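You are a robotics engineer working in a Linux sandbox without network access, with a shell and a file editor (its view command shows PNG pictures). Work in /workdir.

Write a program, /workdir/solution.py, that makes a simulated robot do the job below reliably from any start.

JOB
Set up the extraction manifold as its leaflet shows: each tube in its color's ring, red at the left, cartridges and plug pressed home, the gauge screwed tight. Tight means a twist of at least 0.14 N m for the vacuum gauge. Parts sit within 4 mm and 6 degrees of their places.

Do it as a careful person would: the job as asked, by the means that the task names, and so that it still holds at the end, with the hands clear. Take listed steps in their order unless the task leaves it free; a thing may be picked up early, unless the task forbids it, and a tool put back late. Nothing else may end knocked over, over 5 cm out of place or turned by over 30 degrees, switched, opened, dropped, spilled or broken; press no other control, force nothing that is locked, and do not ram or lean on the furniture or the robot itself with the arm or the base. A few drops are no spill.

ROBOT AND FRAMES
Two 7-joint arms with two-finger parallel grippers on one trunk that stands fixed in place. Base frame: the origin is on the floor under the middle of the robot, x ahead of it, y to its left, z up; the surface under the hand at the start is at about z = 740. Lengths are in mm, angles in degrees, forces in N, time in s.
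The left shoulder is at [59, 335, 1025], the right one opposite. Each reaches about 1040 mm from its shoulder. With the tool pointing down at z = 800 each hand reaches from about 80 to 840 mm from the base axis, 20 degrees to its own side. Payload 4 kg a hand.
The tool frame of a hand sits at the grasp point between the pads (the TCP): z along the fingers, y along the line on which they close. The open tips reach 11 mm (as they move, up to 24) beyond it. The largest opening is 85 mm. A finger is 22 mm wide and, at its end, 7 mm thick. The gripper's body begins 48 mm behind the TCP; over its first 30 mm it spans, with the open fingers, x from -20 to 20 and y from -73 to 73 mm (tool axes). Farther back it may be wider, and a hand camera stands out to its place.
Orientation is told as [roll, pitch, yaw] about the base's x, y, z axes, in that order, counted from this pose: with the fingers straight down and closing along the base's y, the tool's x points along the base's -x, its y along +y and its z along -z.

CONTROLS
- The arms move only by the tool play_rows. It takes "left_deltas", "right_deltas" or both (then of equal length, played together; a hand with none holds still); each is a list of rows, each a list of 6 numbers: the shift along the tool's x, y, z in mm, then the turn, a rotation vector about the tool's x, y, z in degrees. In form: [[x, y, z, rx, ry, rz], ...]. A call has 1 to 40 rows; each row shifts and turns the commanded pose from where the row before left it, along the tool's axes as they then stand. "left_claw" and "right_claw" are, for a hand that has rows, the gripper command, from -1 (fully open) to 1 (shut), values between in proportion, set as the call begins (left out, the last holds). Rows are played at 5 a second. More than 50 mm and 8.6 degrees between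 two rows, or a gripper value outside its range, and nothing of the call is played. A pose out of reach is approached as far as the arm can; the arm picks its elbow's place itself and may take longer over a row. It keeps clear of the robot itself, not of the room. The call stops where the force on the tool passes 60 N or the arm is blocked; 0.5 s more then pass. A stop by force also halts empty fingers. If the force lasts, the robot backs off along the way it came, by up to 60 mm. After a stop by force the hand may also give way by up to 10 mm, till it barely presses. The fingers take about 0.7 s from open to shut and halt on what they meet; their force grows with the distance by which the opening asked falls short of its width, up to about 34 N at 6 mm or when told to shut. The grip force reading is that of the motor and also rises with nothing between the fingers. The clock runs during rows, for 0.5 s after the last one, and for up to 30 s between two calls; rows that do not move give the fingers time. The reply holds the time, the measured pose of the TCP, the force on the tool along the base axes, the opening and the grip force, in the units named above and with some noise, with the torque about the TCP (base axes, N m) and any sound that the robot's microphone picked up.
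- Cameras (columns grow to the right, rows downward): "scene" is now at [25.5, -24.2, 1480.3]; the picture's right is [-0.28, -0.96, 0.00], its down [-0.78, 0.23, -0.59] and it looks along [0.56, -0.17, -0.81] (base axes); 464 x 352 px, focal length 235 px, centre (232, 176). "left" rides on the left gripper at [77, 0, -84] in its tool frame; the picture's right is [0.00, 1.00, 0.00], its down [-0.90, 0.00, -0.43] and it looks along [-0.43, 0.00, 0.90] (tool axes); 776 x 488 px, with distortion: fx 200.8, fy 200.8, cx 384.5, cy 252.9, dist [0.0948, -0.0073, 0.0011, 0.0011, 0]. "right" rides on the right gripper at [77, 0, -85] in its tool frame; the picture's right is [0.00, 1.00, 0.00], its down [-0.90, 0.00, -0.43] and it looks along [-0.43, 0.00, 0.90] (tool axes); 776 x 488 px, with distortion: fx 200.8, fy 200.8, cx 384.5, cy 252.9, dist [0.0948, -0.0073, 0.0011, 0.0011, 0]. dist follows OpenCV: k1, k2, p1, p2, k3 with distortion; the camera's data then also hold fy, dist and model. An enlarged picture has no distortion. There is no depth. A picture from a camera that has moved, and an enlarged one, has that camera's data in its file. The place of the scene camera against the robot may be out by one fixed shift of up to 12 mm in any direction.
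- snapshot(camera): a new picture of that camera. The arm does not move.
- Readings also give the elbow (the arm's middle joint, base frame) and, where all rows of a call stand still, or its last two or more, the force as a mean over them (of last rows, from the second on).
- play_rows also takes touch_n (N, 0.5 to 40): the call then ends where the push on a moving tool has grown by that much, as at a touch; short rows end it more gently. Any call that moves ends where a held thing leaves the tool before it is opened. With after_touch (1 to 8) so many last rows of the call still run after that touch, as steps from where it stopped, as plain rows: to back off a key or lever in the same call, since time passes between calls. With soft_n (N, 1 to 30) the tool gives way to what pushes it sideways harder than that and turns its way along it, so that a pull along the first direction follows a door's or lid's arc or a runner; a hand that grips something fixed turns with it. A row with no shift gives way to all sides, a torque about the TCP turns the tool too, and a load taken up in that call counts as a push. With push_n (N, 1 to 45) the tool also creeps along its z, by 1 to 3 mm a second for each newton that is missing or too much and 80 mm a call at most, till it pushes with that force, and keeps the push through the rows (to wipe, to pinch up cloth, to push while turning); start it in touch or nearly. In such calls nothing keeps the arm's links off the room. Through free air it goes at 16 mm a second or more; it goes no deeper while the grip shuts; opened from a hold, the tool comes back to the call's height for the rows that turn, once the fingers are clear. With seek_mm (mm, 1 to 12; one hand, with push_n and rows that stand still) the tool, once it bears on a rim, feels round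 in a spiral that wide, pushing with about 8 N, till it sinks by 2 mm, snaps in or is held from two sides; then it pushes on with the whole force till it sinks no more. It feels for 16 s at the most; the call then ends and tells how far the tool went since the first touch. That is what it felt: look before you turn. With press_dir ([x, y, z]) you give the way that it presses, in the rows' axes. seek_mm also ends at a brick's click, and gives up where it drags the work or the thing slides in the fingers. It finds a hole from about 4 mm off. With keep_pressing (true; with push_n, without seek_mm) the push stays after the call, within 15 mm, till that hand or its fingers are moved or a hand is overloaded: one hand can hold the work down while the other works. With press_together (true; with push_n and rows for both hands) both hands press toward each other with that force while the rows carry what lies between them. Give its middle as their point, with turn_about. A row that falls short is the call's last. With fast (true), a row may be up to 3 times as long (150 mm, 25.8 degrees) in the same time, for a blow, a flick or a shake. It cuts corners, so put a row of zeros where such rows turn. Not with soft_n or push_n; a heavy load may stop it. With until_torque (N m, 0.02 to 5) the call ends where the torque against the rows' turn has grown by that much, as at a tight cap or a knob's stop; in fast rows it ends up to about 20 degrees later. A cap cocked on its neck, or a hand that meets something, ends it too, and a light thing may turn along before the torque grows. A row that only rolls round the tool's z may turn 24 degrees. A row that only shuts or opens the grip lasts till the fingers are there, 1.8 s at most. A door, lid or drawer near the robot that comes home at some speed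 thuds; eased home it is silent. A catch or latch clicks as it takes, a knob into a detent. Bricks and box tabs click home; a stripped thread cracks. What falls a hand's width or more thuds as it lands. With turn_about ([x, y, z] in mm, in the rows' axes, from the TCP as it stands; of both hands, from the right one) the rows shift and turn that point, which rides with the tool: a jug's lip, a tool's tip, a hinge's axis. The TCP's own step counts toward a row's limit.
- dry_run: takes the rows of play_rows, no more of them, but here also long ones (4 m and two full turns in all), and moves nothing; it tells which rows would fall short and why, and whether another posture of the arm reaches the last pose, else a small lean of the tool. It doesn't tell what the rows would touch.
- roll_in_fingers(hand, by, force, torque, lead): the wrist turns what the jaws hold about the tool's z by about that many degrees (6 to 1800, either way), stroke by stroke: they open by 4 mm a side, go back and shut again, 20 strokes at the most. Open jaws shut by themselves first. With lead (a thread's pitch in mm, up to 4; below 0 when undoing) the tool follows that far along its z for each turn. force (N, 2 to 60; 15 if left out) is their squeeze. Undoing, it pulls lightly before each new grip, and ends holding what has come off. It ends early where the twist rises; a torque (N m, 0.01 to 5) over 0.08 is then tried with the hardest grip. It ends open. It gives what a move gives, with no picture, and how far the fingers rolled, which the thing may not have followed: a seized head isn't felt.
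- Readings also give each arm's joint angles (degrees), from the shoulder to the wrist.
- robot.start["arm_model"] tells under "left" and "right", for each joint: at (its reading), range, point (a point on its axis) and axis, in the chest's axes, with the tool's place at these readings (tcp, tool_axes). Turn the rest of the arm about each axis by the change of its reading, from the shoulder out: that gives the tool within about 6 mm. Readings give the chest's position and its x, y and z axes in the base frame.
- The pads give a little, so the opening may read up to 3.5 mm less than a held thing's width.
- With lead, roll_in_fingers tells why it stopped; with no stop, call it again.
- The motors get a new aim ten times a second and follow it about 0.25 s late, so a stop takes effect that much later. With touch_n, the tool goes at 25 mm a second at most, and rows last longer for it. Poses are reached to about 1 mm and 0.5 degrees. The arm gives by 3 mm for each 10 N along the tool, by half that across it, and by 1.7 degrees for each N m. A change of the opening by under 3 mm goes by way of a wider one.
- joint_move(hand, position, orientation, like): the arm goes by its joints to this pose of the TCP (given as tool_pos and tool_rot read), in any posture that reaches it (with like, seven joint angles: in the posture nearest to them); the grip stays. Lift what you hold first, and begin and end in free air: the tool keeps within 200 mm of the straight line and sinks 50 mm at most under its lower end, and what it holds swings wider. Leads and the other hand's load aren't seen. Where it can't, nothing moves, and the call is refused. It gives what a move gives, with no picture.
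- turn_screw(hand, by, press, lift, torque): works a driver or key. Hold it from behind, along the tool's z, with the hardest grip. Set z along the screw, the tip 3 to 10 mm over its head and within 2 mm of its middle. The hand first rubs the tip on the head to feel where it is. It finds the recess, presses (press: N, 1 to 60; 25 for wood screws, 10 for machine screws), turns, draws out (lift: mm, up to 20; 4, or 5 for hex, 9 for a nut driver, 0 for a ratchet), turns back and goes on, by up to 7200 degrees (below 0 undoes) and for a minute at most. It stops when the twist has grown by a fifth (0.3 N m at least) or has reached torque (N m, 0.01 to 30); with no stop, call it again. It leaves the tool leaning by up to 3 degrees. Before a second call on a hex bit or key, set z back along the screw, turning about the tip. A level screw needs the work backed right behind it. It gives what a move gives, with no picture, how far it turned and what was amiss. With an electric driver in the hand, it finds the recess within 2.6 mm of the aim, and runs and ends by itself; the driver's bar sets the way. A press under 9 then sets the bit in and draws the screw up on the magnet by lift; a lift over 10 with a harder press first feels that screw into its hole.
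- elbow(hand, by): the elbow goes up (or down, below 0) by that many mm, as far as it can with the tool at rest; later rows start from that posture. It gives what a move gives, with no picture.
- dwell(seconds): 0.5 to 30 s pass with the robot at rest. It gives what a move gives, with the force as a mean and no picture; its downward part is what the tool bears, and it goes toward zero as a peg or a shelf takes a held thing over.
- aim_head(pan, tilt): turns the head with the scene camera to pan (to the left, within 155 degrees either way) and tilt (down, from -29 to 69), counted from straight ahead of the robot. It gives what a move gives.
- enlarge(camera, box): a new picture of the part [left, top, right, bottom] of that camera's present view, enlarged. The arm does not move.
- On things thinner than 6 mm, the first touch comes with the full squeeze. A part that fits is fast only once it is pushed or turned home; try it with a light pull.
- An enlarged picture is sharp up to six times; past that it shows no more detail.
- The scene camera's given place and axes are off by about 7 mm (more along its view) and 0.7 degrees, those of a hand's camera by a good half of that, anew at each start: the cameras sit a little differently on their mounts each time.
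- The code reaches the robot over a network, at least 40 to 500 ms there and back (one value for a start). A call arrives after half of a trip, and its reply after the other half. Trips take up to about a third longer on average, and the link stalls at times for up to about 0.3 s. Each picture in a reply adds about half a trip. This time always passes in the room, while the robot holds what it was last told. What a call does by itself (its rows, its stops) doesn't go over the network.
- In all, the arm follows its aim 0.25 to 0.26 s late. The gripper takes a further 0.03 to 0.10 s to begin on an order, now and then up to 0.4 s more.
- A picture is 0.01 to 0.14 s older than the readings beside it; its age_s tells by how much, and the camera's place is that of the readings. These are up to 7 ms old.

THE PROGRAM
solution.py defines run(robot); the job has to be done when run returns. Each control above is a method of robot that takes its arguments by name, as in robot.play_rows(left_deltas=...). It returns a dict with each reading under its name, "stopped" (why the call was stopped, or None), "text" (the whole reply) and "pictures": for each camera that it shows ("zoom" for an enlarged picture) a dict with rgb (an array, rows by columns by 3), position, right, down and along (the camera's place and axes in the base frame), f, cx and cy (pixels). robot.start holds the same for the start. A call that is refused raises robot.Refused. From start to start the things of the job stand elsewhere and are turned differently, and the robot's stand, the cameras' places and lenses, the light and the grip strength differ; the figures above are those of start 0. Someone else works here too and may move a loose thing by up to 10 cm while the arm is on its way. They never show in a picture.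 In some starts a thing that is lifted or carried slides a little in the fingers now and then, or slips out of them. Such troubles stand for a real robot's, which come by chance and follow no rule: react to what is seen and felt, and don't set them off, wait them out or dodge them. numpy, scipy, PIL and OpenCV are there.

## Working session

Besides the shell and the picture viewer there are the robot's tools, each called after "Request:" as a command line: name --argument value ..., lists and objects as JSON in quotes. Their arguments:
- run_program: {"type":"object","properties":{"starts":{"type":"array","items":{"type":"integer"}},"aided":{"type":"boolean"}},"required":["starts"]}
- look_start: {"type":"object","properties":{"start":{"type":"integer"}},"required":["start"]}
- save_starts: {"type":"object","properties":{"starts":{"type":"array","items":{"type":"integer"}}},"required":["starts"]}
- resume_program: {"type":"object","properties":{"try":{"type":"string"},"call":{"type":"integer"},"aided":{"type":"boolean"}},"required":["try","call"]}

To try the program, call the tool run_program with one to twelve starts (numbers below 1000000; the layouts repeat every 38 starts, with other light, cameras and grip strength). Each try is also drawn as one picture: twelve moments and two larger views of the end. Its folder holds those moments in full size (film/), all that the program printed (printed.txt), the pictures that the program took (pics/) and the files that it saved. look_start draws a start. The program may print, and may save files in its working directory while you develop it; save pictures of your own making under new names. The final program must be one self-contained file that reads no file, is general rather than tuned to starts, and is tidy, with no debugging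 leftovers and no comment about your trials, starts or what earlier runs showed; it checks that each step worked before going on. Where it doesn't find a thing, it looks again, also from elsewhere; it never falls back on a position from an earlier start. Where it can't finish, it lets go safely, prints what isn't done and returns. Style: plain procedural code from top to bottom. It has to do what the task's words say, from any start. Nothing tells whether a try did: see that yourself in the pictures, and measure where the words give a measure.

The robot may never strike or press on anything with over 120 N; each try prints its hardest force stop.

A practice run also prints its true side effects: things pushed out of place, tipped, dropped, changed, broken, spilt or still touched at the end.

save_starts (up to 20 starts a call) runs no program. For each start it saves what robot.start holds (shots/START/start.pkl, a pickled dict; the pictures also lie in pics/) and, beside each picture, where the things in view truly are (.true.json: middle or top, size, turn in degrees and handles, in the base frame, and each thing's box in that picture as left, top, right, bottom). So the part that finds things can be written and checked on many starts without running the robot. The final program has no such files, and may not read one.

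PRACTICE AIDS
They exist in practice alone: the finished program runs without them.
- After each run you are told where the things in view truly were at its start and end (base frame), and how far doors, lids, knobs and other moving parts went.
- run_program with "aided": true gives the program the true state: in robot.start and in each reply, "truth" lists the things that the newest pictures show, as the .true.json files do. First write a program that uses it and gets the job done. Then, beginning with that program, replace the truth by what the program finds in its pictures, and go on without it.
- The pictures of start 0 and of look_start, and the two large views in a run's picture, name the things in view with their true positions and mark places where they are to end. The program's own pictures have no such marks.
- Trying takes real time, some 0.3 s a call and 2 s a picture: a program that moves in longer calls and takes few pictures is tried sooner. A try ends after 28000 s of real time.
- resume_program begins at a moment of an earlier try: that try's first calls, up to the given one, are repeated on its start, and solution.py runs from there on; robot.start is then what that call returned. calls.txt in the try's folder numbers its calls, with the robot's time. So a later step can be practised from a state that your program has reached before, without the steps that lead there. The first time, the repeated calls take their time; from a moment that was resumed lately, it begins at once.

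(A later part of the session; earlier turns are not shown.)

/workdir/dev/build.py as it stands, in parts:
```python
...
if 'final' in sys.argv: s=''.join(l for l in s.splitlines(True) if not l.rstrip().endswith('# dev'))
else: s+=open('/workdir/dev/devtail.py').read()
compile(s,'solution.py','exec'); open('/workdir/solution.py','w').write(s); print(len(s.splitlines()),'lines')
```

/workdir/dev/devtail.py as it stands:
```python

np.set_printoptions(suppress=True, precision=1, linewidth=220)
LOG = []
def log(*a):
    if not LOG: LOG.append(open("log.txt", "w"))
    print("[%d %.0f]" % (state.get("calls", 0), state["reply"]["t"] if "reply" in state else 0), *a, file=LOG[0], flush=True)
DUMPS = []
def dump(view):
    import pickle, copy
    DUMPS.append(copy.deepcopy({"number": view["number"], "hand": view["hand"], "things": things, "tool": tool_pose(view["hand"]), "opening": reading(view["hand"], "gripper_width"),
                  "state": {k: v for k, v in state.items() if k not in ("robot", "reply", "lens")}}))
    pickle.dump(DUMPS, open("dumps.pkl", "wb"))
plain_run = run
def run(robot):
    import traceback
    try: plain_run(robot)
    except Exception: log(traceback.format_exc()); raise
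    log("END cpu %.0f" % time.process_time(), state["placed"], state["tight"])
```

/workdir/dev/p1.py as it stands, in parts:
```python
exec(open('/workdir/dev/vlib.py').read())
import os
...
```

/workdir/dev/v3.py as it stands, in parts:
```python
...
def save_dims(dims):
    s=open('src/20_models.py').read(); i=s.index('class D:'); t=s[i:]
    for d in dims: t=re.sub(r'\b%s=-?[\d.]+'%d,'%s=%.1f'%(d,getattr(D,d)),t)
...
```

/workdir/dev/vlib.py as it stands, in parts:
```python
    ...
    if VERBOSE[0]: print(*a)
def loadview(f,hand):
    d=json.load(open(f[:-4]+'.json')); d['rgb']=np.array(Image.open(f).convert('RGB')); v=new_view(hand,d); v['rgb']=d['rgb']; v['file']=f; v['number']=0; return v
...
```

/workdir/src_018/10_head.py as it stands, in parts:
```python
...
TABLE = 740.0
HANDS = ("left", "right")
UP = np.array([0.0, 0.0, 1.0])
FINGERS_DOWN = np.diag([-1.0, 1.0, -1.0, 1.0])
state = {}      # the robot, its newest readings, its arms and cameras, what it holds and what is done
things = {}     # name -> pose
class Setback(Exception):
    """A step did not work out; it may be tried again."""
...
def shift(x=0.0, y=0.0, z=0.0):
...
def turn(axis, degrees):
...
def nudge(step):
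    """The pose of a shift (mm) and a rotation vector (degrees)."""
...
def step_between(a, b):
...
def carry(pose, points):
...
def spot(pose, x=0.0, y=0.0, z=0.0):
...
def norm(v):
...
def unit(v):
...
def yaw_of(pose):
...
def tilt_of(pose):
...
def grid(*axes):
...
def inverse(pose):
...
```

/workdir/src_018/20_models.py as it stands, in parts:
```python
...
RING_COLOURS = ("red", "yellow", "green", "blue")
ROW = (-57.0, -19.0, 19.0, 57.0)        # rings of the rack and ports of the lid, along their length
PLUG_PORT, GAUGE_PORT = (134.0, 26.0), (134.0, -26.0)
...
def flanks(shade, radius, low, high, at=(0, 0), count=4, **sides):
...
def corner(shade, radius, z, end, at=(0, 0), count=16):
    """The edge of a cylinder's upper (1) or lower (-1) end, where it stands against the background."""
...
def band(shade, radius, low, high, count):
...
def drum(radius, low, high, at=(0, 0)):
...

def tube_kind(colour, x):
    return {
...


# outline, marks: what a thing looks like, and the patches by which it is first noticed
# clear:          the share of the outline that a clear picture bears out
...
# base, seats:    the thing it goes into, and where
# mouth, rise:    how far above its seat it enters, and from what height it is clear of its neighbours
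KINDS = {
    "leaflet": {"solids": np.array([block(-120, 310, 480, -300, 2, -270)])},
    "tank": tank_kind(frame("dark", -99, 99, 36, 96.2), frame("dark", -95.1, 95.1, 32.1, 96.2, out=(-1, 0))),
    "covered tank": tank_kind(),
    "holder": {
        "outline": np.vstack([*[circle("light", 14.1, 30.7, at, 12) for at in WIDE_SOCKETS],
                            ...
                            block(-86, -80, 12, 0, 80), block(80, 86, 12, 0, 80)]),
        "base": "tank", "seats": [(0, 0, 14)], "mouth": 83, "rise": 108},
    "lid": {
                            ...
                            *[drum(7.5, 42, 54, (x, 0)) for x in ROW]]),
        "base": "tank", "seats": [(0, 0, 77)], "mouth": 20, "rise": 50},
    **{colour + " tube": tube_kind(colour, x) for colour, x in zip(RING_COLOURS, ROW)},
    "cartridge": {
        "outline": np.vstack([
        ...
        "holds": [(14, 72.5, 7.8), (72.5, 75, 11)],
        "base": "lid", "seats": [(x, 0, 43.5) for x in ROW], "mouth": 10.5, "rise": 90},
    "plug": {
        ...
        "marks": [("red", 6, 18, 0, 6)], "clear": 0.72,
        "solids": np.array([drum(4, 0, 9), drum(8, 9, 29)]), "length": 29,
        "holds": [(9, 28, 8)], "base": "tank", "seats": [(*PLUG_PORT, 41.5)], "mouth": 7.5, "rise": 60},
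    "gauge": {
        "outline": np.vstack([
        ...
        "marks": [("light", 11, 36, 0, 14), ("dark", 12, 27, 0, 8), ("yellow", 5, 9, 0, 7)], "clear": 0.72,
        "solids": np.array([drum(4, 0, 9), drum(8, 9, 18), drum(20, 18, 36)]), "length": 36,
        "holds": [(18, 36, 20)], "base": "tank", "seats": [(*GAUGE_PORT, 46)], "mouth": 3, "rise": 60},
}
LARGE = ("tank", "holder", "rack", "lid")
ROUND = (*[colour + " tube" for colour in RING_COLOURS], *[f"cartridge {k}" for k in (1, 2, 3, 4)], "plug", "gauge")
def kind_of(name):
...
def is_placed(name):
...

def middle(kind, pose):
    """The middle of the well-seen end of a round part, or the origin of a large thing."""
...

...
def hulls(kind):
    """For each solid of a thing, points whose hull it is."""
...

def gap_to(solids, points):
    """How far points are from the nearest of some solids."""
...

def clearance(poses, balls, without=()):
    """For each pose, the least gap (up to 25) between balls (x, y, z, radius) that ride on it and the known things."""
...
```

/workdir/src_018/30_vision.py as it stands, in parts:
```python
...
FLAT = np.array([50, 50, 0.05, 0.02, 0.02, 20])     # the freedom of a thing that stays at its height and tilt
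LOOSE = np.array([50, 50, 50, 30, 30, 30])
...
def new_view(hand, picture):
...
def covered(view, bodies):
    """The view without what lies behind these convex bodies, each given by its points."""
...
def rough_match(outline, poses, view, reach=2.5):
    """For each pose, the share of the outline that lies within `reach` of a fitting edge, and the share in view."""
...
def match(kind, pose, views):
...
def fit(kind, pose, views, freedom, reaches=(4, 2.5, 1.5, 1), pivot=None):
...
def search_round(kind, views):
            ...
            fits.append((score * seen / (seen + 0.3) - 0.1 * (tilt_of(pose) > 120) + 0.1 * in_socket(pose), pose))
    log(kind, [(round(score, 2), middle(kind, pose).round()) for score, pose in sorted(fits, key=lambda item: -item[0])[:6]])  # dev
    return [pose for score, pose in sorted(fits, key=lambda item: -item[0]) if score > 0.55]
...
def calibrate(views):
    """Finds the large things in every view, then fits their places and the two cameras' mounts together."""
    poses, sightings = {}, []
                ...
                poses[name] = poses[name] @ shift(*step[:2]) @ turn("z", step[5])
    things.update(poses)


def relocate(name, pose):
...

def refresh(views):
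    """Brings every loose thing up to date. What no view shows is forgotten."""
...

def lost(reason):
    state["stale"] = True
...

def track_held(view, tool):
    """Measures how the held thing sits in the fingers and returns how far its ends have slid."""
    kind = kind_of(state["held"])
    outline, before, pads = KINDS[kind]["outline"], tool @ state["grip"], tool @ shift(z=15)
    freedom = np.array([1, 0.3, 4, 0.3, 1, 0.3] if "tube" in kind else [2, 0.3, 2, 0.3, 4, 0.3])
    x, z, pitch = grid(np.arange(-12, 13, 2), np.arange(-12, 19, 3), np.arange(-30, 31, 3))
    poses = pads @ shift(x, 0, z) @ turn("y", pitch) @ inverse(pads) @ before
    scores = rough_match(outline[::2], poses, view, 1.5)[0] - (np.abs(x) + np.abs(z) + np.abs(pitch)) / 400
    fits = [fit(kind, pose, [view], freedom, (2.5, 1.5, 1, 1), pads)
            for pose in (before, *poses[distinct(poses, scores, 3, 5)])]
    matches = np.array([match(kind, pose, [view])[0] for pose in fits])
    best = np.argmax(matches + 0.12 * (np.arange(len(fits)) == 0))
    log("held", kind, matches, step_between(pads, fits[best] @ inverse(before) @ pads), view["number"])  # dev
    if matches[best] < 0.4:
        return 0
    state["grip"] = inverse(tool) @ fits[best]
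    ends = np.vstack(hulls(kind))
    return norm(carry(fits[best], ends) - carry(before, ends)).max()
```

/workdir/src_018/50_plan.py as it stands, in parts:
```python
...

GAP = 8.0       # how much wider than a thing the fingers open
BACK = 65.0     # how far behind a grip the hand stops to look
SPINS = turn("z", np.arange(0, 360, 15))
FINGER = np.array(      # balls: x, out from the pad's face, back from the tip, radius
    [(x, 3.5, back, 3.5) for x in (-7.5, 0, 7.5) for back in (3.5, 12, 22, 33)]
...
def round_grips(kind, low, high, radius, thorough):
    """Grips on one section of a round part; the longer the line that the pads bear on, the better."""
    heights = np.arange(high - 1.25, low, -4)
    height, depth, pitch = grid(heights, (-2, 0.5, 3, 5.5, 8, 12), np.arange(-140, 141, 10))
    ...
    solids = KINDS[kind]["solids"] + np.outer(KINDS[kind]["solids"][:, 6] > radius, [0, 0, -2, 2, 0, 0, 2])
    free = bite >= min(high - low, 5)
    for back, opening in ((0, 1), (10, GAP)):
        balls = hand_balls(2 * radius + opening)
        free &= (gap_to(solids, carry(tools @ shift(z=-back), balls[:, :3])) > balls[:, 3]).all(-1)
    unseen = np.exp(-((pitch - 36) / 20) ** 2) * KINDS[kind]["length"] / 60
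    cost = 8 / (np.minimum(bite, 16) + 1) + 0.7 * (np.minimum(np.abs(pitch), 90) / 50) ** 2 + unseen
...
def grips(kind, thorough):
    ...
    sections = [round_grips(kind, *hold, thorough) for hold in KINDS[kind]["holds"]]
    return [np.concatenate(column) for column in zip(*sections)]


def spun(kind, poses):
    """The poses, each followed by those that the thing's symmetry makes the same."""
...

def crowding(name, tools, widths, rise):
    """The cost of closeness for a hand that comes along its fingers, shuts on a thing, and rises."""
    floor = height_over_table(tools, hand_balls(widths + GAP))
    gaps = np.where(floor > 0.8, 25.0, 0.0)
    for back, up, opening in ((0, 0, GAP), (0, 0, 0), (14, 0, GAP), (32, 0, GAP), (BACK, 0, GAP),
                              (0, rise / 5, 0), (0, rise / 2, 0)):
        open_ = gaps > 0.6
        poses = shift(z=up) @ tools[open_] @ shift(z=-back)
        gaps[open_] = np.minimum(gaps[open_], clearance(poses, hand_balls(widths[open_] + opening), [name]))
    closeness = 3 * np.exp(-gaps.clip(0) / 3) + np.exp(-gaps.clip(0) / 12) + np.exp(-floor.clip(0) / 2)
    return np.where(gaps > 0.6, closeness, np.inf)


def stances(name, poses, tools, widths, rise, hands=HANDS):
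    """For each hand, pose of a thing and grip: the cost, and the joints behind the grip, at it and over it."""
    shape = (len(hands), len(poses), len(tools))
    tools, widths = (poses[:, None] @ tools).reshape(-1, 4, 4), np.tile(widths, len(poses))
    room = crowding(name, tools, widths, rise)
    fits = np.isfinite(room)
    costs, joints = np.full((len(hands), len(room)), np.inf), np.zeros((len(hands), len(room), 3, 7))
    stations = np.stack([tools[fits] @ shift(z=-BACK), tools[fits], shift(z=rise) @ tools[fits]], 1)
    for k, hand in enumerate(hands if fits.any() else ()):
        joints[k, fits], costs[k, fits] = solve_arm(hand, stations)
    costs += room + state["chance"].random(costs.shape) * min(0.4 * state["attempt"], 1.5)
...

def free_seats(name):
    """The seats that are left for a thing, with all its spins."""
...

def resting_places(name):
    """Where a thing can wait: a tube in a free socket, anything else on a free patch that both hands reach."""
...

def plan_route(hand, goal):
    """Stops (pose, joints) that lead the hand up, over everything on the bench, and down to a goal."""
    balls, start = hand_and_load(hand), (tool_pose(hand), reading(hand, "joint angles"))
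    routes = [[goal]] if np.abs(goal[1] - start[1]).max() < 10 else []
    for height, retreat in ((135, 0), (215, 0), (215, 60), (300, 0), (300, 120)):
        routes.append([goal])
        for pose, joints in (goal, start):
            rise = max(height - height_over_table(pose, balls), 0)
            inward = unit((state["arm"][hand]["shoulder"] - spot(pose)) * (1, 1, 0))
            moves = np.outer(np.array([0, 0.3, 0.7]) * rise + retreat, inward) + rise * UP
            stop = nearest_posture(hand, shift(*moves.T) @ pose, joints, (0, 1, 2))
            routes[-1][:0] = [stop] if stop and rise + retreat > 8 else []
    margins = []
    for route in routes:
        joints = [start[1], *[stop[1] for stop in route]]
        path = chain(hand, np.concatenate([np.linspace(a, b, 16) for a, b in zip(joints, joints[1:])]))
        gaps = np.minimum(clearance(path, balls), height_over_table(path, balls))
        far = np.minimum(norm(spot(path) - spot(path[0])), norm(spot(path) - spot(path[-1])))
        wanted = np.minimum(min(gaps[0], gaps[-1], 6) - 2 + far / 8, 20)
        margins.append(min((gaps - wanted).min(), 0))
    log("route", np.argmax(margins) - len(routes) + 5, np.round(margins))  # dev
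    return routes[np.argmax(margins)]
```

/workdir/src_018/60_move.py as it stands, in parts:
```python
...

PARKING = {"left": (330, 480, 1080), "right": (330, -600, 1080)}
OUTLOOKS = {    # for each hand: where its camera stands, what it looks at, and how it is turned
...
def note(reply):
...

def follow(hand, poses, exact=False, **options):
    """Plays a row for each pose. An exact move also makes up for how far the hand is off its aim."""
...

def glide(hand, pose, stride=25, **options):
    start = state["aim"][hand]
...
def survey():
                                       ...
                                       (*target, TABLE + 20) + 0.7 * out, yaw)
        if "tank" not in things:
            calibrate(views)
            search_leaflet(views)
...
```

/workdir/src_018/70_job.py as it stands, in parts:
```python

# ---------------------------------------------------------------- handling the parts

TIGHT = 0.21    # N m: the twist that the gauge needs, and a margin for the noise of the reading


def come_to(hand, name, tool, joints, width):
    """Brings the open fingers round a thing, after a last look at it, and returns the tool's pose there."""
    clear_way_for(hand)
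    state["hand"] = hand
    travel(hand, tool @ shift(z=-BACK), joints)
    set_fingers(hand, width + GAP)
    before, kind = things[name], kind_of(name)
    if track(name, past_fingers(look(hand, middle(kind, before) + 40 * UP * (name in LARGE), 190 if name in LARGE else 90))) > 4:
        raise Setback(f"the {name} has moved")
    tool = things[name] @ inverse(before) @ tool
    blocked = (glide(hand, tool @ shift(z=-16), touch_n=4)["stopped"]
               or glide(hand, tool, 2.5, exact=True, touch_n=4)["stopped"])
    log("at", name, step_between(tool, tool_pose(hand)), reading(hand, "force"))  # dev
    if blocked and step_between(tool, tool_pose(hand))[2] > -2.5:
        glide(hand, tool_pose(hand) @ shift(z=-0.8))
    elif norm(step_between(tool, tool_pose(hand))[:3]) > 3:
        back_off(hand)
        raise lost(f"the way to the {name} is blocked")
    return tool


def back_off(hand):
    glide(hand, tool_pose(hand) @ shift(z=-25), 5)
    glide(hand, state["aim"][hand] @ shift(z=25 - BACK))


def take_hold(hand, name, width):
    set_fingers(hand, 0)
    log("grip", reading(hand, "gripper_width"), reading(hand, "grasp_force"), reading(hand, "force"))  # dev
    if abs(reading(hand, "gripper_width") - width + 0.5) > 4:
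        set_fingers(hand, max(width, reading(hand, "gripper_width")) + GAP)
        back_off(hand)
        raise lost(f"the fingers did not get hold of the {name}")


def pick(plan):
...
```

```bash
cd /workdir && python - <<'EOF'
import re
def sub(f, a, b, n=1):
    s=open(f).read(); assert s.count(a)>=1, (f,a); assert n!=1 or s.count(a)==1, (f,a,s.count(a)); open(f,'w').write(s.replace(a,b))
def between(f, start, end, new):
    s=open(f).read(); i=s.index(start); j=s.index(end,i) if end else len(s); open(f,'w').write(s[:i]+new+s[j:])
M='src/20_models.py'
between(M,'def tube_kind','# outline, marks','''def tube_kind(colour, x, *foot):
    return {
        "outline": np.vstack([band(colour, 7.9, 52.6, 69.6, 6), flanks("dark", 8, 8, 48, count=3),
                              corner("dark", 8, 75.5, 1, count=8), *foot]),
        "marks": [(colour, 6, 61, 6, 6)], "clear": 0.62, "solids": np.array([drum(8, 0, 75)]), "length": 75,
        "holds": [(45, 75, 8)], "base": "rack", "seats": [(x, 0, 4)], "mouth": 41, "slack": 3, "rise": 115}


TUBE_FOOT = [flanks("green", 7.9, 0, 30, count=3), corner("green", 7.9, 0, -1, count=24), corner("dark", 7.9, 0, -1)]

''')
sub(M,'''# mouth, rise:    how far above its seat it enters, and from what height it is clear of its neighbours
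''','''# mouth, slack:   how far above its seat it enters, and how far above it a stop still counts as home
# rise:           from what height above its seat it is clear of its neighbours
''')
sub(M,'"mouth": 83, "rise": 108','"mouth": 83, "slack": 5, "rise": 115')
sub(M,'"mouth": 20, "rise": 50','"mouth": 20, "slack": 6, "rise": 55')
sub(M,'''    **{colour + " tube": tube_kind(colour, x) for colour, x in zip(RING_COLOURS, ROW)},
''','''    **{f"{colour} tube": tube_kind(colour, x) for colour, x in zip(RING_COLOURS, ROW)},
    **{f"held {colour} tube": tube_kind(colour, x, *TUBE_FOOT) for colour, x in zip(RING_COLOURS, ROW)},
''')
sub(M,'"mouth": 10.5, "rise": 90','"mouth": 10.5, "slack": 1.5, "rise": 110')
sub(M,'''"holds": [(9, 28, 8)], "base": "tank", "seats": [(*PLUG_PORT, 41.5)], "mouth": 7.5, "rise": 60},''','''"holds": [(9, 28, 8)],
        "base": "tank", "seats": [(*PLUG_PORT, 41.5)], "mouth": 7.5, "slack": 1.5, "rise": 60},''')
sub(M,'''"length": 29,
        "holds"''','''"length": 29, "holds"''')
sub(M,'''"length": 36,
        "holds": [(18, 36, 20)], "base": "tank", "seats": [(*GAUGE_PORT, 46)], "mouth": 3, "rise": 60},''','''"length": 36,
        "holds": [(18, 36, 20)],
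        "base": "tank", "seats": [(*GAUGE_PORT, 46.5)], "mouth": 4, "slack": 1.8, "rise": 60},''')
sub(M,'''def middle(kind, pose):''','''def under_lid(name):
    return is_placed("lid") and is_placed(name) and (name == "rack" or "tube" in name)


def middle(kind, pose):''')
sub(M,'''def gap_to(solids''','''def spine(kind):
    """Balls (x, y, z, radius) along the axis of a round part."""
    return np.array([(0, 0, z, radius) for *_, low, high, _, _, radius in KINDS[kind]["solids"]
                     for z in np.arange(low + 1, high, 4)])


def gap_to(solids''')
between(M,'def clearance',None,'''def clearance(poses, balls, without=(), most=25.0):
    """For each pose, the least gap between balls (x, y, z, radius) that ride on it and the known things."""
    points = carry(poses, balls[..., :3])
    radii = np.broadcast_to(balls[..., 3], points.shape[:-1])
    gaps = np.full(radii.shape, most)
    for name, pose in things.items():
        if name not in without and name != state["held"]:
            corners = np.vstack(hulls(kind_of(name)))
            local = carry(inverse(pose), points)
            near = np.maximum(corners.min(0) - local, local - corners.max(0)).max(-1) < radii + most
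            gaps[near] = np.minimum(gaps[near], gap_to(KINDS[kind_of(name)]["solids"], local[near]) - radii[near])
    return gaps.min(-1)


def spun(kind, poses):
    """The poses, each followed by those that the thing's symmetry makes the same."""
    turns = {"rack": SPINS[:1], "lid": SPINS[::12]}.get(kind, SPINS)
    return (np.reshape(poses, (-1, 1, 4, 4)) @ turns).reshape(-1, 4, 4)


def free_seats(name):
    """The seats that other things have left for this one, with all its spins."""
    kind = kind_of(name)
    seats = things[KINDS[kind]["base"]] @ shift(*np.transpose(KINDS[kind]["seats"]))
    taken = [spot(things[other]) for other in state["placed"] if other != name and kind_of(other) == kind]
    return spun(kind, [seat for seat in seats if all(norm(spot(seat) - at) > 15 for at in taken)])


def seat_under(name, pose):
    """The seat in which a thing sits if it has this pose, or None."""
    kind, base = kind_of(name), KINDS[kind_of(name)].get("base")
    if base in things and (base == "tank" or is_placed(base)):
        for seat in free_seats(name):
            x, y, z = middle(kind, pose) - middle(kind, seat)
            straight = tilt_of(pose) < 9 if name in ROUND else norm(step_between(seat, pose)[3:]) < 4
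            if np.hypot(x, y) < 5.5 and -8 < z < 3.2 and straight:
                return seat
    return None
''')
sub(M,'''LARGE = (''','''SPINS = turn("z", np.arange(0, 360, 15))
LARGE = (''')

V='src/30_vision.py'
between(V,'def refresh','def lost','''def unplace(name):
    """Notes that a thing, and so all that was put into it, is no longer in its seat."""
    if is_placed(name):
        state["placed"].remove(name)
        for other in [other for other in state["placed"] if KINDS[kind_of(other)]["base"] == name]:
            unplace(other)


def find_again(name, views):
    """The pose of a thing near where it was, or of a large one anywhere on the table; None if no view shows it."""
    kind = kind_of(name)
    freedoms = [LOOSE] if name in ROUND else [FLAT] if name in ("tank", "holder") else [FLAT, LOOSE]
    poses = [fit(kind, things[name], views, freedom) for freedom in freedoms if name in things]
    if name in LARGE and all(match(kind, pose, views)[0] < 0.8 for pose in poses):
        elsewhere = search_large(kind, views)[0]
        poses += [] if elsewhere is None else [fit(kind, elsewhere, views, FLAT)]
    scores = [match(kind, pose, views) for pose in poses]
    log("refresh", name, np.round(scores, 2).tolist())  # dev
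    if not poses:
        return None
    best = np.argmax([score - 0.08 * (tilt_of(pose) > 0.2) for (score, _), pose in zip(scores, poses)])
    least = (0.45, 0.5) if name in LARGE or is_placed(name) else (0.65, 1.2)
    return poses[best] if np.all(np.greater(scores[best], least)) else None


def refresh(views):
    """Brings every thing, and whether it is in its seat, up to date. Returns the things that no view shows."""
    wanted = [name for name in LARGE + ROUND if name != state["held"] and not under_lid(name)]
    for name in wanted:
        pose = find_again(name, views)
        if pose is not None: log("   ", spot(pose), "tilt %.1f" % tilt_of(pose), spot(pose) - spot(things.get(name, pose)), is_placed(name), seat_under(name, pose) is not None)  # dev
        if pose is None or seat_under(name, pose) is None:
            unplace(name)
        if pose is None:
            things.pop(name, None)
        elif name in LARGE or not is_placed(name):
            relocate(name, pose if name in LARGE else settled(kind_of(name), pose))
            note_if_seated(name)
    for kind, names in itertools.groupby([name for name in wanted if name in ROUND and name not in things], kind_of):
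        names = list(names)
        for pose in search_round(kind, views):
            if names and clearance(pose, np.r_[middle(kind, np.eye(4)), 0][None]) > (1 if kind == "plug" else 3):
                things[names[0]] = settled(kind, pose)
                note_if_seated(names.pop(0))
    return [name for name in wanted if name not in things]


def note_if_seated(name):
    if not is_placed(name) and seat_under(name, things[name]) is not None:
        state["placed"].append(name)


def track(name, view):
    """Fits a thing anew to one close view and returns how far it has moved. One that is gone must be searched for."""
    kind = kind_of(name)
    riders = [other for other in state["placed"] if other not in (name, "rack") and not under_lid(other)]
    view = covered(view, [carry(things[other], hull) for other in riders for hull in hulls(kind_of(other))
                          if name in LARGE])
    pose = fit(kind, things[name], [view], np.array([4, 4, 0.1, 0.05, 0.05, 4]))
    score, seen = match(kind, pose, [view])
    moved = norm(middle(kind, pose) - middle(kind, things[name]))
    log("track", name, "%.2f %.2f" % (score, seen), middle(kind, pose) - middle(kind, things[name]), view["number"])  # dev
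    note_fit(view, name, pose)  # dev
    if score > 0.62:
        relocate(name, pose)
        return moved
    if name in state["doubted"] and (seen < 0.3 or score > 0.4):
        return 0
    state["doubted"].add(name)
    raise lost(f"the {name} is not where it was")


''')
between(V,'def track_held',None,'''def track_held(view, tool):
    """Measures how the held thing sits in the fingers and returns how far its ends have slid."""
    kind = "held " * ("tube" in state["held"]) + kind_of(state["held"])
    before, pads = tool @ state["grip"], tool @ shift(z=15)
    x, z, pitch = grid(np.arange(-14, 15, 2), np.arange(-12, 22, 3), np.arange(-39, 40, 3))
    poses = pads @ shift(x, 0, z) @ turn("y", pitch) @ inverse(pads) @ before
    scores = rough_match(KINDS[kind]["outline"][::2], poses, view, 1.5)[0] - (abs(x) + abs(z) + abs(pitch)) / 400
    fits = [fit(kind, pose, [view], np.array([2, 0.3, 2, 0.3, 3, 0.3]), (2.5, 1.5, 1, 1), pads)
            for pose in (before, *poses[distinct(poses, scores, 5, 5)])]
    matches = np.array([match(kind, pose, [view])[0] for pose in fits])
    best = np.argmax(matches + 0.08 * (np.arange(len(fits)) == 0))
    log("held", kind, np.round(matches, 2).tolist(), step_between(pads, fits[best] @ inverse(before) @ pads), view["number"])  # dev
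    note_fit(view, state["held"], fits[best])  # dev
    if matches[best] < 0.4:
        return None
    state["grip"] = inverse(tool) @ fits[best]
    ends = np.vstack(hulls(kind))
    return norm(carry(fits[best], ends) - carry(before, ends)).max()
''')

P='src/50_plan.py'
sub(P,'''GAP = 8.0       # how much wider than a thing the fingers open
''','''GAP = 4.0       # how much wider than a thing the fingers open at the least
''')
sub(P,'''SPINS = turn("z", np.arange(0, 360, 15))
''','')
sub(P,'heights = np.arange(high - 1.25, low, -4)','heights = np.arange(high - 1.25 + 8 * thorough, low - 8 * thorough, -4)')
sub(P,'free = bite >= min(high - low, 5)','free = bite >= min(high - low, 4)')
sub(P,'''    for back, opening in ((0, 1), (10, GAP)):
        balls = hand_balls(2 * radius + opening)
        free &= (gap_to(solids, carry(tools @ shift(z=-back), balls[:, :3])) > balls[:, 3]).all(-1)
''','''    balls = hand_balls(2 * radius + 1)
    for back in (0, 10):
        free &= (gap_to(solids, carry(tools @ shift(z=-back), balls[:, :3])) > balls[:, 3]).all(-1)
''')
sub(P,'''    return [np.concatenate(column) for column in zip(*sections)]
''','''    if kind == "plug" and thorough:     # from end to end
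        tools = shift(z=14.5) @ turn("x", 90) @ FINGERS_DOWN @ shift(x=np.array([-4, 0, 4]), z=-19)
        sections.append((tools, np.full(3, 29.0), np.full(3, 90), np.array([2.5, 2, 2.5])))
    return [np.concatenate(column) for column in zip(*sections)]
''')
between(P,'def spun','def crowding','')
between(P,'def free_seats','def resting_places','')
between(P,'def crowding','def stances','''def crowding(name, tools, widths, rise):
    """The cost of closeness for a hand that comes along its fingers, shuts on a thing, and rises."""
    floor = height_over_table(tools, hand_balls(widths + 2 * GAP))
    gaps = np.where(floor > 0.8, 25.0, 0.0)
    for back, up, opening in ((0, 0, GAP), (0, 0, 0), (14, 0, GAP), (32, 0, GAP), (BACK, 0, GAP),
                              (0, rise / 5, 0), (0, rise / 2, 0)):
        left = gaps > 0.6
        poses = shift(z=up) @ tools[left] @ shift(z=-back)
        gaps[left] = np.minimum(gaps[left], clearance(poses, hand_balls(widths[left] + opening), [name]))
    closeness = 4.5 * np.exp(-gaps.clip(0) / 3.5) + np.exp(-gaps.clip(0) / 12) + np.exp(-floor.clip(0) / 2)
    return np.where(gaps > 0.6, closeness, np.inf)


def roomy_opening(name, tool, width):
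    """The opening at which the fingers keep clear of both a thing and its neighbours by the most."""
    gaps = np.arange(GAP, 3.1 * GAP)
    poses = np.repeat(tool @ shift(z=np.array([[0], [-14], [-32]])), len(gaps), 1)
    balls = hand_balls(width + gaps)
    room = np.minimum(clearance(poses, balls, [name]), height_over_table(poses, balls) + 3).min(0)
    return width + gaps[np.argmax(np.minimum(room, gaps / 2) + gaps / 10)]


''')
between(P,'def plan_route',None,'''def plan_route(hand, goal):
    """Stops (pose, joints) that lead the hand up, over everything on the bench, and down to a goal."""
    balls, start = hand_and_load(hand), (tool_pose(hand), reading(hand, "joint angles"))
    routes = [[goal]] if np.abs(goal[1] - start[1]).max() < 10 else []
    for height, retreat in ((150, 0), (200, 0), (255, 0), (255, 60), (320, 0), (320, 60), (320, 120), (380, 120)):
        routes.append([goal])
        for pose, joints in (goal, start):
            rise = max(height - height_over_table(pose, balls), 0)
            inward = unit((state["arm"][hand]["shoulder"] - spot(pose)) * (1, 1, 0))
            moves = np.outer(np.array([0, 0.3, 0.7]) * rise + retreat, inward) + rise * UP
            stop = nearest_posture(hand, shift(*moves.T) @ pose, joints, (0, 1, 2))
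            routes[-1][:0] = [stop] if stop and rise + retreat > 8 else []
    margins = []
    for route in routes:
        joints = [start[1], *[stop[1] for stop in route]]
        path = chain(hand, np.concatenate([np.linspace(a, b, 24) for a, b in zip(joints, joints[1:])]))
        gaps = np.minimum(clearance(path, balls, most=40.0), height_over_table(path, balls))
        points = carry(path, balls[:, :3])[..., :2]
        wanted = [min(gaps[end], 25) - 4 + norm(points - points[end]).max(-1) / 3 for end in (0, -1)]
        margins.append((gaps - np.minimum(np.minimum(*wanted), 40)).min().clip(None, 0))
        if margins[-1] == 0:
            break
    log("route", np.argmax(margins), np.round(margins))  # dev
    return routes[np.argmax(margins)]


def plan_peek(hand, over, joints, target, span):
    """A pose near `over` from which the hand's camera sees a point past the held thing, and the joints for it."""
    lens = state["lens"][hand][1]
    side, back = grid((1, -1, 0.5, -0.5, 0), (0, 45, 90))
    ahead = unit((over @ lens)[:3, 2] * (1, 1, 0))
    peeks = shift(*np.outer(-ahead, back)) @ over @ shift(y=side * span)
    room = np.min([clearance(shift(*(part * (spot(over) - spot(peeks))).T) @ peeks, hand_and_load(hand))
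                   for part in (0, 0.35, 0.7)], 0)
    seen_at = carry(inverse(peeks @ lens), [target])[:, 0]
    behind_hand = np.maximum(np.arctan2(seen_at[:, 1], seen_at[:, 2]) - 0.15, 0)
    costs = 4 * (1 - abs(side)) + back / 45 + 15 * behind_hand + 30 * np.exp(-room / 6)
    return nearest_posture(hand, peeks, joints, costs) or (over, joints)
''')

W='src/60_move.py'
sub(W,'PARKING = {"left": (330, 480, 1080), "right": (330, -600, 1080)}','PARKING = {"left": (400, 490, 1080), "right": (400, -620, 1080)}')
between(W,'def follow','def glide','''def follow(hand, poses, **options):
    """Plays a row for each pose."""
    rows = [step_between(a, b) for a, b in zip([state["aim"][hand], *poses], poses)]
    state["aim"][hand] = poses[-1]
    return play(hand, rows, **options)


''')
sub(W,'''        if "tank" not in things:
            calibrate(views)''','''        if "tank" not in things and not state["calibrated"]:
            state["calibrated"] = calibrate(views)''')
sub(V,'''    things.update(poses)
''','''    things.update(poses)
    return len(poses) > 1
''')
sub(V,'''"""Finds the large things in every view, then fits their places and the two cameras' mounts together."""''','''"""Finds the large things in every view, fits their places and the cameras' mounts together, and says if it could."""''')
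sub(W,'if "tank" not in things and not state["calibrated"]:','if not state["calibrated"]:')

open('src/70_job.py','w').write('''

# ---------------------------------------------------------------- handling the parts

TIGHT = 0.19    # N m: the twist that the gauge needs, and a margin for the noise of the reading
PATIENCE = 10   # tries in a row that bring no part to its seat
STEPS = [["rack"], *[[name] for name in ROUND[:4]], ["lid"], list(ROUND[4:8]), ["plug"], ["gauge"]]


def close_look(hand, name):
    point, radius = (spot(things[name], z=40), 190) if name in LARGE else (middle(kind_of(name), things[name]), 90)
    return past_fingers(look(hand, point, radius))


def come_to(hand, name, tool, joints, opening):
    """Brings the open fingers round a thing, after a last look at it, and returns the tool's pose there."""
    clear_way_for(hand)
    state["hand"] = hand
    travel(hand, tool @ shift(z=-BACK), joints)
    set_fingers(hand, opening)
    before = things[name]
    if track(name, close_look(hand, name)) > 4.5:
        raise lost(f"the {name} has moved")
    tool = things[name] @ inverse(before) @ tool
    if not glide(hand, tool @ shift(z=-20), touch_n=4)["stopped"]:
        glide(hand, tool, 2, touch_n=4)
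    miss = step_between(tool, tool_pose(hand))
    log("at", name, miss, reading(hand, "force"), "opening", opening)  # dev
    if norm(miss[:3]) > 3.5:
        back_off(hand)
        raise lost(f"the way to the {name} is blocked")
    if state["reply"]["stopped"]:
        glide(hand, tool_pose(hand) @ shift(z=-0.8))
    return tool


def back_off(hand):
    glide(hand, state["aim"][hand] @ shift(z=-25), 5)
    glide(hand, state["aim"][hand] @ shift(z=25 - BACK))


def take_hold(hand, name, width, opening):
    set_fingers(hand, 0)
    log("grip", reading(hand, "gripper_width"), reading(hand, "grasp_force"), reading(hand, "force"))  # dev
    if abs(reading(hand, "gripper_width") - width + 0.5) > 4:
        set_fingers(hand, max(opening, reading(hand, "gripper_width") + GAP))
        back_off(hand)
        raise lost(f"the fingers did not get hold of the {name}")


def pick(plan):
    name, hand, width = plan["name"], plan["hand"], plan["width"]
    log("PICK", name, hand, "cost %.1f" % plan["cost"], "w", width, "tilt %.0f" % (180 - tilt_of(plan["tool"])), "part", spot(things[name]), "pitch %.0f" % np.degrees(np.arctan2(*((inverse(plan["tool"]) @ things[name])[[0, 2], 2] * (1, -1)))))  # dev
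    opening = roomy_opening(name, plan["tool"], width)
    tool = come_to(hand, name, plan["tool"], plan["joints"], opening)
    take_hold(hand, name, width, opening)
    centred = tool @ nudge(step_between(tool, tool_pose(hand)) * (1, 0, 1, 0, 1, 0))
    state.update(held=name, width=width, grip=inverse(centred) @ things[name])
    state["doubted"].discard(name)
    lift(45)


def lift(height):
    """Raises the held thing straight up, and further while it is still among others."""
    hand = state["hand"]
    glide(hand, shift(z=height) @ state["aim"][hand], 6)
    corners = np.vstack(hulls(kind_of(state["held"])))
    if clearance(things[state["held"]], np.c_[corners, np.zeros(len(corners))]) < 6:
        glide(hand, shift(z=50) @ state["aim"][hand], 10)


def bring_over(place, joints, base, rise):
    """Brings the held thing over a place, by way of a look at its base and at the grip; returns the tool's goal."""
    name, hand = state["held"], state["hand"]
    clear_way_for(hand)
    over = shift(z=rise) @ place @ inverse(state["grip"])
    target = spot(place, z=KINDS[kind_of(name)]["mouth"])
    travel(hand, *plan_peek(hand, over, joints, target, 110 if name in LARGE else 45))
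    eye = spot(tool_pose(hand) @ state["lens"][hand][1])
    view = look(hand, eye + 100 * unit(unit(middle(kind_of(name), things[name]) - eye) + unit(target - eye)), 110)
    slid = track_held(view, tool_pose(hand))
    things[name] = tool_pose(hand) @ state["grip"]
    if base:
        before = things[base]
        if track(base, past_fingers(view)) > 5:
            raise Setback(f"the {base} has moved")
        place = things[base] @ inverse(before) @ place
    if slid is None and name not in state["doubted"]:
        state["doubted"].add(name)
        raise Setback(f"the {name} does not show in the fingers")
    if slid and slid > (14 if name in LARGE else 6):
        raise Setback(f"the {name} has slid in the fingers")
    tool = place @ inverse(state["grip"])
    glide(hand, shift(z=rise) @ tool)
    return tool


def short_of(tool):
    return spot(tool_pose(state["hand"]))[2] - spot(tool)[2]


def lower(tool, mouth):
    """Lowers the held thing, slowly where it enters and where it lands, and says whether it has touched."""
    hand = state["hand"]
    if short_of(tool) < mouth + 14 or not glide(hand, shift(z=mouth + 12) @ tool, touch_n=4)["stopped"]:
        heights = np.r_[np.arange(mouth + 11, mouth - 5, -1.4), np.arange(mouth - 6, 5, -20), np.arange(5, -5, -1.2)]
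        heights = heights[(heights == np.minimum.accumulate(heights)) & (heights > -5) & (heights < short_of(tool))]
        follow(hand, shift(z=heights) @ tool, touch_n=2.5)
    log("lowered %.1f" % short_of(tool), "off", (spot(tool_pose(hand)) - spot(tool))[:2], reading(hand, "force"), bool(state["reply"]["stopped"]))  # dev
    return bool(state["reply"]["stopped"])


def press(force, **options):
    """Presses the held thing straight down, eases off, and returns why the press ended."""
    hand = state["hand"]
    reply = play(hand, np.zeros((10, 6)), push_n=force, press_dir=(-tool_pose(hand)[2, :3]).tolist(), **options)
    log("pressed", force, options, spot(tool_pose(hand)), reading(hand, "force"), reply["stopped"])  # dev
    height = spot(tool_pose(hand))[2]  # dev
    for _ in range(3):
        if reading(hand, "force")[2] > 3:
            glide(hand, shift(z=0.28 * reading(hand, "force")[2]) @ state["aim"][hand])
    log("eased %.1f" % (spot(tool_pose(hand))[2] - height), reading(hand, "force"))  # dev
    return reply["stopped"] or ""


def feel_in(tool, mouth, slack):
    """Lowers the held thing into a hole; where it lands on the rim, tries again all round."""
    hand = state["hand"]
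    ahead = turn("z", yaw_of(tool_pose(hand)))
    for x, y in ((0, 0), (1.4, 0), (-1.4, 0), (0, 1.4), (0, -1.4), (2.8, 0), (-2.8, 0)):
        lower(shift(*spot(ahead, x, y)) @ tool, mouth)
        if short_of(tool) < slack:
            return True
        if abs(short_of(tool) - mouth) > 6:
            return False
        glide(hand, shift(z=10) @ state["aim"][hand], 5)
    return False


def thread_in(tool, mouth, slack):
    """Lowers the held thing into a shallow port; where it may have landed on the rim, feels for the hole."""
    if not lower(tool, mouth) or short_of(tool) > mouth + 5:
        return False
    return short_of(tool) < slack or "sank" in press(8, seek_mm=4) or short_of(tool) < slack


def snap_in(tool, mouth, slack):
    """Lowers the held thing into its port and presses till it snaps."""
    state["heard"] = ""
    if not lower(tool, mouth) and "snap" not in state["heard"] or short_of(tool) > mouth + 5:
        return False
    for force, options in ((13, {}), (16, {"seek_mm": 4})):
        if "snap" not in state["heard"] or short_of(tool) > slack + 1:
            press(force, **options)
    return "snap" in state["heard"] or abs(short_of(tool)) < slack


def let_go(pose):
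    name, hand = state["held"], state["hand"]
    state["held"], things[name] = None, pose
    set_fingers(hand, roomy_opening(name, tool_pose(hand), state["width"]))
    back_off(hand)


def confirm(name):
    """Looks whether a thing that has been let go sits in its seat."""
    kind, seat, view = kind_of(name), things[name], close_look(state["hand"], name)
    pose = fit(kind, seat, [view], np.array([3, 3, 2, 1.5, 1.5, 2] if name in LARGE else [0.7, 0.7, 4, 1, 1, 0.1]))
    score, seen = match(kind, pose, [view])
    log("confirm", name, "%.2f %.2f" % (score, seen), step_between(seat, pose), view["number"])  # dev
    note_fit(view, name, pose)  # dev
    if score < 0.65 or seat_under(name, pose) is None:
        raise lost(f"the {name} may not sit in its place")
    if name in LARGE:
        things[name] = shift(*spot(pose)[:2], spot(seat)[2]) @ turn("z", yaw_of(pose))
    state["placed"].append(name)


def seat_held():
    """Puts the held thing into a free seat; returns False if this grip reaches none."""
    name = state["held"]
    kind, seats = KINDS[kind_of(name)], free_seats(name)
    k, joints = plan_put(seats, kind["rise"])
    if k is None:
        return False
    tool = bring_over(seats[k], joints, kind["base"], kind["rise"])
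    put_in = {"cartridge": snap_in, "plug": snap_in, "gauge": thread_in}.get(kind_of(name), feel_in)
    if not put_in(tool, kind["mouth"], kind["slack"]):
        lift(max(kind["rise"] - short_of(tool), 10))
        raise Setback(f"the {name} does not go in")
    let_go(tool @ state["grip"])
    confirm(name)
    return True


def set_down(places, onward):
    """Puts the held thing down to wait."""
    name = state["held"]
    k, joints = plan_put(places, 60, onward)
    if k is None:
        raise Setback(f"there is no room to put the {name} down")
    base = "holder" if "tube" in name and "holder" in things else None
    tool = bring_over(places[k], joints, base, 100 if base else 60)
    if not feel_in(tool, 27 if base else 0, 6):
        lift(60)
        raise lost(f"something is in the way of the {name}")
    let_go(settled(kind_of(name), tool @ state["grip"]) if name in ROUND else tool @ state["grip"])


def leaning_on(name):
    """A loose round part that rests on this thing, or None."""
    for other in ROUND:
        if name in LARGE and other in things and not is_placed(other) and tilt_of(things[other]) > 15:
            balls = spine(kind_of(other))
            points = carry(inverse(things[name]) @ things[other], balls[:, :3])
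            if ((gap_to(KINDS[name]["solids"], points) < balls[:, 3] + 2.5) & (points[:, 2] > 24)).any():
                return other
    return None


def choose_pick(names):
    """The pick that takes one of some like things to its seat, or else to where it can be gripped better."""
    other = leaning_on(names[0])
    if other:
        plan = plan_pick(other, spun(kind_of(other), resting_places(other)), 60)
        if plan["cost"] < np.inf:
            return plan
    plan = min((plan_pick(name, free_seats(name), KINDS[kind_of(name)]["rise"]) for name in names), key=cost_of)
    for name in names:
        if plan["cost"] == np.inf:
            places, onward = waiting_places(name)
            plan = plan_pick(name, places, 60, onward)
    if plan["cost"] == np.inf:
        raise lost(f"no grip reaches the {kind_of(names[0])}")
    return plan


def advance(names):
    """Takes one of some like things a step further."""
    known = [name for name in names if name in things]
    if not known or "tank" not in things:
        raise lost(f"the {'tank' if known else kind_of(names[0])} is not in sight")
    if not state["held"]:
        pick(choose_pick(known))
    name = state["held"]
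    if name not in names:
        set_down(spun(kind_of(name), resting_places(name)), 0)
    elif not seat_held():
        set_down(*waiting_places(name))


def twist_on(hand, point):
    """The mean torque about the upright through a point."""
    torques = []
    for _ in range(6):
        note(state["robot"].dwell(seconds=0.5))
        lever = (spot(tool_pose(hand)) - point) / 1000
        torques.append(reading(hand, "torque")[2] + np.cross(lever, reading(hand, "force"))[2])
    return np.mean(torques)


def plan_strokes():
    """The hand, its pose where a stroke on the gauge begins, the joints behind that, and the stroke's angle."""
    heading, pitch = grid(np.arange(0, 360, 10), (0, -8, 8, -16, 16, -26, 26))
    centre = shift(*spot(things["gauge"], z=27)) @ turn("z", yaw_of(things["tank"]))
    tools = centre @ turn("z", heading) @ turn("y", pitch) @ FINGERS_DOWN @ shift(z=4 - finger_reach(40))
    room = crowding("gauge", tools, np.full(len(tools), 48 - GAP), 0).reshape(36, -1)
    plans = []
    for hand, angle in itertools.product(HANDS, (60, 40, 20)):
        turned = [centre @ turn("z", -angle * part) @ inverse(centre) @ tools for part in (0.5, 1)]
        joints, costs = solve_arm(hand, np.stack([tools @ shift(z=-BACK), tools, *turned], 1))
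        costs += np.max([np.roll(room, k, 0) for k in range(angle // 10 + 1)], 0).ravel()
        costs += (pitch / 12) ** 2 + 160 / angle + 0.5 * (hand != state["hand"])
        plans.append((costs.min(), hand, tools[costs.argmin()], joints[costs.argmin(), 0], angle))
    cost, *plan = min(plans, key=lambda plan: plan[0])
    log("STROKES cost %.1f" % cost, plan[0], plan[3], "tilt %.0f" % (180 - tilt_of(plan[1])))  # dev
    if cost == np.inf:
        raise lost("no hand can turn the gauge")
    return plan


def tighten():
    """Screws the gauge in, stroke by stroke; once it is snug, in small steps till the twist is measured as tight."""
    hand, tool, joints, angle = plan_strokes()
    tool = come_to(hand, "gauge", tool, joints, 48)
    axis = shift(*spot(things["gauge"]))
    tool, twists, screwed, snug = inverse(axis) @ tool, [0.0], 0, False

    def stroke(degrees):
        return axis @ shift(z=-min((screwed + degrees) * 0.004, 4.2)) @ turn("z", -degrees) @ tool

    def give_way():
        axis[:2, 3] += 0.08 * reading(hand, "force")[:2]

    while screwed < 1800 and state["tight"] is None:
        take_hold(hand, "gauge", 40, 48)
        give_way()
        turned = 0
        if not snug:
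            snug = follow(hand, [stroke(k * angle / 10) for k in range(1, 11)], until_torque=0.13)["stopped"]
            turned = -yaw_of(tool_pose(hand) @ inverse(tool))
            log("stroke", reading(hand, "force"), reading(hand, "torque").round(2).tolist())  # dev
            give_way()
        while snug and turned < angle - 2 and state["tight"] is None:
            turned += 3
            glide(hand, stroke(turned))
            twists.append(twist_on(hand, spot(axis)))
            log("twist %.0f %.3f" % (screwed + turned, twists[-1]), reading(hand, "force"))  # dev
            snug = max(twists[-2:]) > 0.05 or len(twists) % 4
            if twists[-1] >= TIGHT or min(twists[-8:]) >= 0.16:
                state["tight"] = twists[-1]
        set_fingers(hand, 48)
        screwed += turned
        if state["tight"] is None:
            glide(hand, stroke(0))
    back_off(hand)
    state["stale"] = True
    if state["tight"] is None:
        raise Setback("the gauge's thread does not take")


def leave():
    """Puts down whatever is still held, and takes both hands out of the way."""
    for _ in range(3):
        try:
            if state["held"]:
                set_down(spun(kind_of(state["held"]), resting_places(state["held"])), 0)
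            for hand in (state["hand"], *HANDS):
                park(hand)
            return
        except Setback:
            state["attempt"] += 1
    if state["held"]:
        glide(state["hand"], shift(z=-350) @ tool_pose(state["hand"]), touch_n=3)
        let_go(things[state["held"]])


def begin(robot):
    things.clear()
    things["leaflet"] = shift(900, 500, TABLE) @ turn("y", -60)
    state.update(robot=robot, reply=robot.start, held=None, hand="right", placed=[], doubted=set(), stale=True,
                 calibrated=False, heard="", attempt=0, tight=None, chance=np.random.default_rng(0))
    state["calls"] = 0  # dev
    state["aim"] = {hand: tool_pose(hand) for hand in HANDS}
    state["mount"] = {hand: np.eye(4) for hand in HANDS}
    state["lens"] = {}
    for hand in HANDS:
        lens = robot.start["pictures"][hand]
        state["lens"][hand] = (lens, inverse(tool_pose(hand)) @ new_view(hand, lens)["camera"])
    learn_arms(robot.start)


def run(robot):
    begin(robot)
    most_placed = 0
    while state["attempt"] < PATIENCE:
        try:
            if state["stale"]:
                survey()
            steps = [[name for name in names if not is_placed(name)] for names in STEPS]
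            if any(steps):
                state["tight"] = state["tight"] if is_placed("gauge") else None
                advance(next(names for names in steps if names))
            elif state["tight"] is None:
                tighten()
            else:
                break
        except Setback as setback:
            print(f"Trying again: {setback}.")
            log("SETBACK", setback)  # dev
        state["attempt"] += 1
        if len(state["placed"]) > most_placed:
            most_placed, state["attempt"] = len(state["placed"]), 0
            state["doubted"].clear()
    leave()
    undone = [f"the {name} in its place" for names in STEPS for name in names if not is_placed(name)]
    undone += ["the gauge screwed tight"] * (state["tight"] is None)
    if undone:
        print("Not done:", ", ".join(undone) + ".")
    else:
        print(f"The manifold is set up; the gauge is tight at {state['tight']:.2f} N m.")
''')
open('dev/devtail.py','w').write('''

np.set_printoptions(suppress=True, precision=1, linewidth=220)
LOG = []
def log(*a):
    if not LOG: LOG.append(open("log.txt", "w"))
    print("[%d %.0f]" % (state.get("calls", 0), state["reply"]["t"] if "reply" in state else 0), *a, file=LOG[0], flush=True)
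DUMPS = []
TRUTH = [None]
def save_dumps():
    import pickle
    pickle.dump(DUMPS, open("dumps.pkl", "wb"))
def dump(view):
    import copy
    DUMPS.append(copy.deepcopy({"number": view["number"], "hand": view["hand"], "things": things, "tool": tool_pose(view["hand"]), "opening": reading(view["hand"], "gripper_width"),
                  "joints": reading(view["hand"], "joint angles"), "truth": TRUTH[0], "fits": [],
                  "state": {k: v for k, v in state.items() if k not in ("robot", "reply", "lens")}}))
    save_dumps()
def note_fit(view, name, pose):
    DUMPS[-1]["fits"].append((name, pose.copy()))
class Spy:
    def __init__(self, robot): self.robot = robot
    def __getattr__(self, name): return getattr(self.robot, name)
    def enlarge(self, **k):
        reply = self.robot.enlarge(**k); TRUTH[0] = reply.get("truth"); return reply
plain_run = run
def run(robot):
    import traceback
    try: plain_run(Spy(robot))
    except Exception: log(traceback.format_exc()); raise
    save_dumps()
    log("END cpu %.0f" % time.process_time(), len(state["placed"]), state["tight"])
''')
sub('dev/vlib.py','def loadview','def note_fit(*a): pass\ndef loadview')
sub(V,'''    log(kind, [(round(score, 2), middle(kind, pose).round()) for''','''    log("search", kind, [(round(float(score), 2), middle(kind, pose).round().tolist()) for''')
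EOF
python dev/build.py && export OMP_NUM_THREADS=1 OPENBLAS_NUM_THREADS=1 && sed -i 's/if leaning_on(todo\[0\]): line+=. LEAN./if leaning_on(todo[0]): line+=" LEAN%.1f"%choose_pick(todo)["cost"]/' dev/p1.py && (python dev/p1.py 6 8 30 15 17 & python dev/p1.py 22 26 27 3 12; wait)
```

```text
1639 lines
22 miss [] 0s: rac:r3.0/0 red:r2.4/-10 yel:r1.8/0 gre:r1.9/-10 blu:r2.1/-10 lid:r0.7/0 car:r2.4/-40 car:r3.0/-60 car:r4.5/-70 car:r7.9/-50F plu:r3.9/-10 gau:r2.3/-20 screw:r60/8 17s
6 miss [] 0s: rac:r3.2/0 red:r2.3/-20 yel:r1.8/-10 gre:r2.6/-30 blu:r2.2/-10 lid:r1.3/-8 car:r2.4/-40 car:r3.5/-60 car:r4.0/-70 car:l9.6/-70F plu:r4.1/-50 gau:r3.0/40 screw:r60/8 19s
8 miss [] 0s: rac:r2.7/0 red:r2.9/-20 yel:r1.9/-10 gre:l2.4/-10 blu:l2.0/-10 lid:r2.6/-16 car:r2.4/-40 car:r3.4/-70 car:r4.7/80 car:r5.3/-70 plu:INF(15.0) gau:l2.5/-10 screw:l60/8 23s
26 miss [] 0s: rac:r3.5/0 red:r2.5/-10 yel:r2.1/-10 gre:r2.3/-20 blu:r2.2/-10 lid:r0.8/0 car:r2.4/-40 car:r2.5/-40 car:r4.0/-60 car:r4.3/-70 plu:r3.0/-10 gau:INF(8.9) screw:r60/8 27s
27 miss [] 0s: rac:r2.9/0 red:r2.5/-10 yel:r1.8/0 gre:r2.2/-20 blu:r2.2/-10 lid:r0.8/0 car:r2.4/-40 car:r2.4/-40 car:r3.5/-50 car:r4.0/-50 plu:l3.7/-10 gau:l2.1/-10 screw:l60/8 17s
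30 miss [] 0s: rac:r2.9/0 red:r2.9/-20 yel:r2.0/-10 gre:l2.5/-10 blu:l2.0/-10 lid:l1.0/-8 car:l2.4/-40 car:l2.4/-40 car:r4.4/-60 car:r5.0/-100 plu:INF(inf) gau:l2.5/-10 screw:l60/8 23s
3 miss [] 0s: rac:r2.9/0 red:r2.3/-20 yel:r1.9/-10 gre:r2.7/-30 blu:r2.2/-10 lid:r0.6/0 car:r2.4/-40 car:r2.4/-40 car:r3.1/-50 car:l5.2/-50 plu:l3.8/-10 gau:l1.8/-30 screw:l60/8 20s
15 miss [] 0s: rac:r2.8/0 red:r2.9/-30 yel:r2.0/-10 gre:r2.6/-30 blu:r2.2/-20 LEAN4.9 lid:r1.7/-16 car:r2.0/-40 car:r2.4/-40 car:r3.0/-40 car:l5.2/-50 plu:r3.8/-40 gau:r3.1/40 screw:r60/8 27s
12 miss [] 0s: rac:r3.1/0 red:r2.2/-20 yel:r2.0/-10 gre:r2.6/-30 blu:r2.2/-20 lid:l1.8/8 car:l2.4/-40 car:l2.9/-50 car:l4.1/-90 car:l9.6/-60 plu:l3.1/20 gau:l2.1/-20 screw:r60/8 23s
17 miss [] 0s: rac:r3.1/0 red:r2.2/-10 yel:r1.8/0 gre:r1.9/-10 blu:r2.1/-10 lid:r0.7/0 car:r2.4/-40 car:r3.5/-60 car:r4.0/-90 car:r6.6/-90 plu:r3.5/10 gau:INF(6.9) screw:r60/8 22s
```

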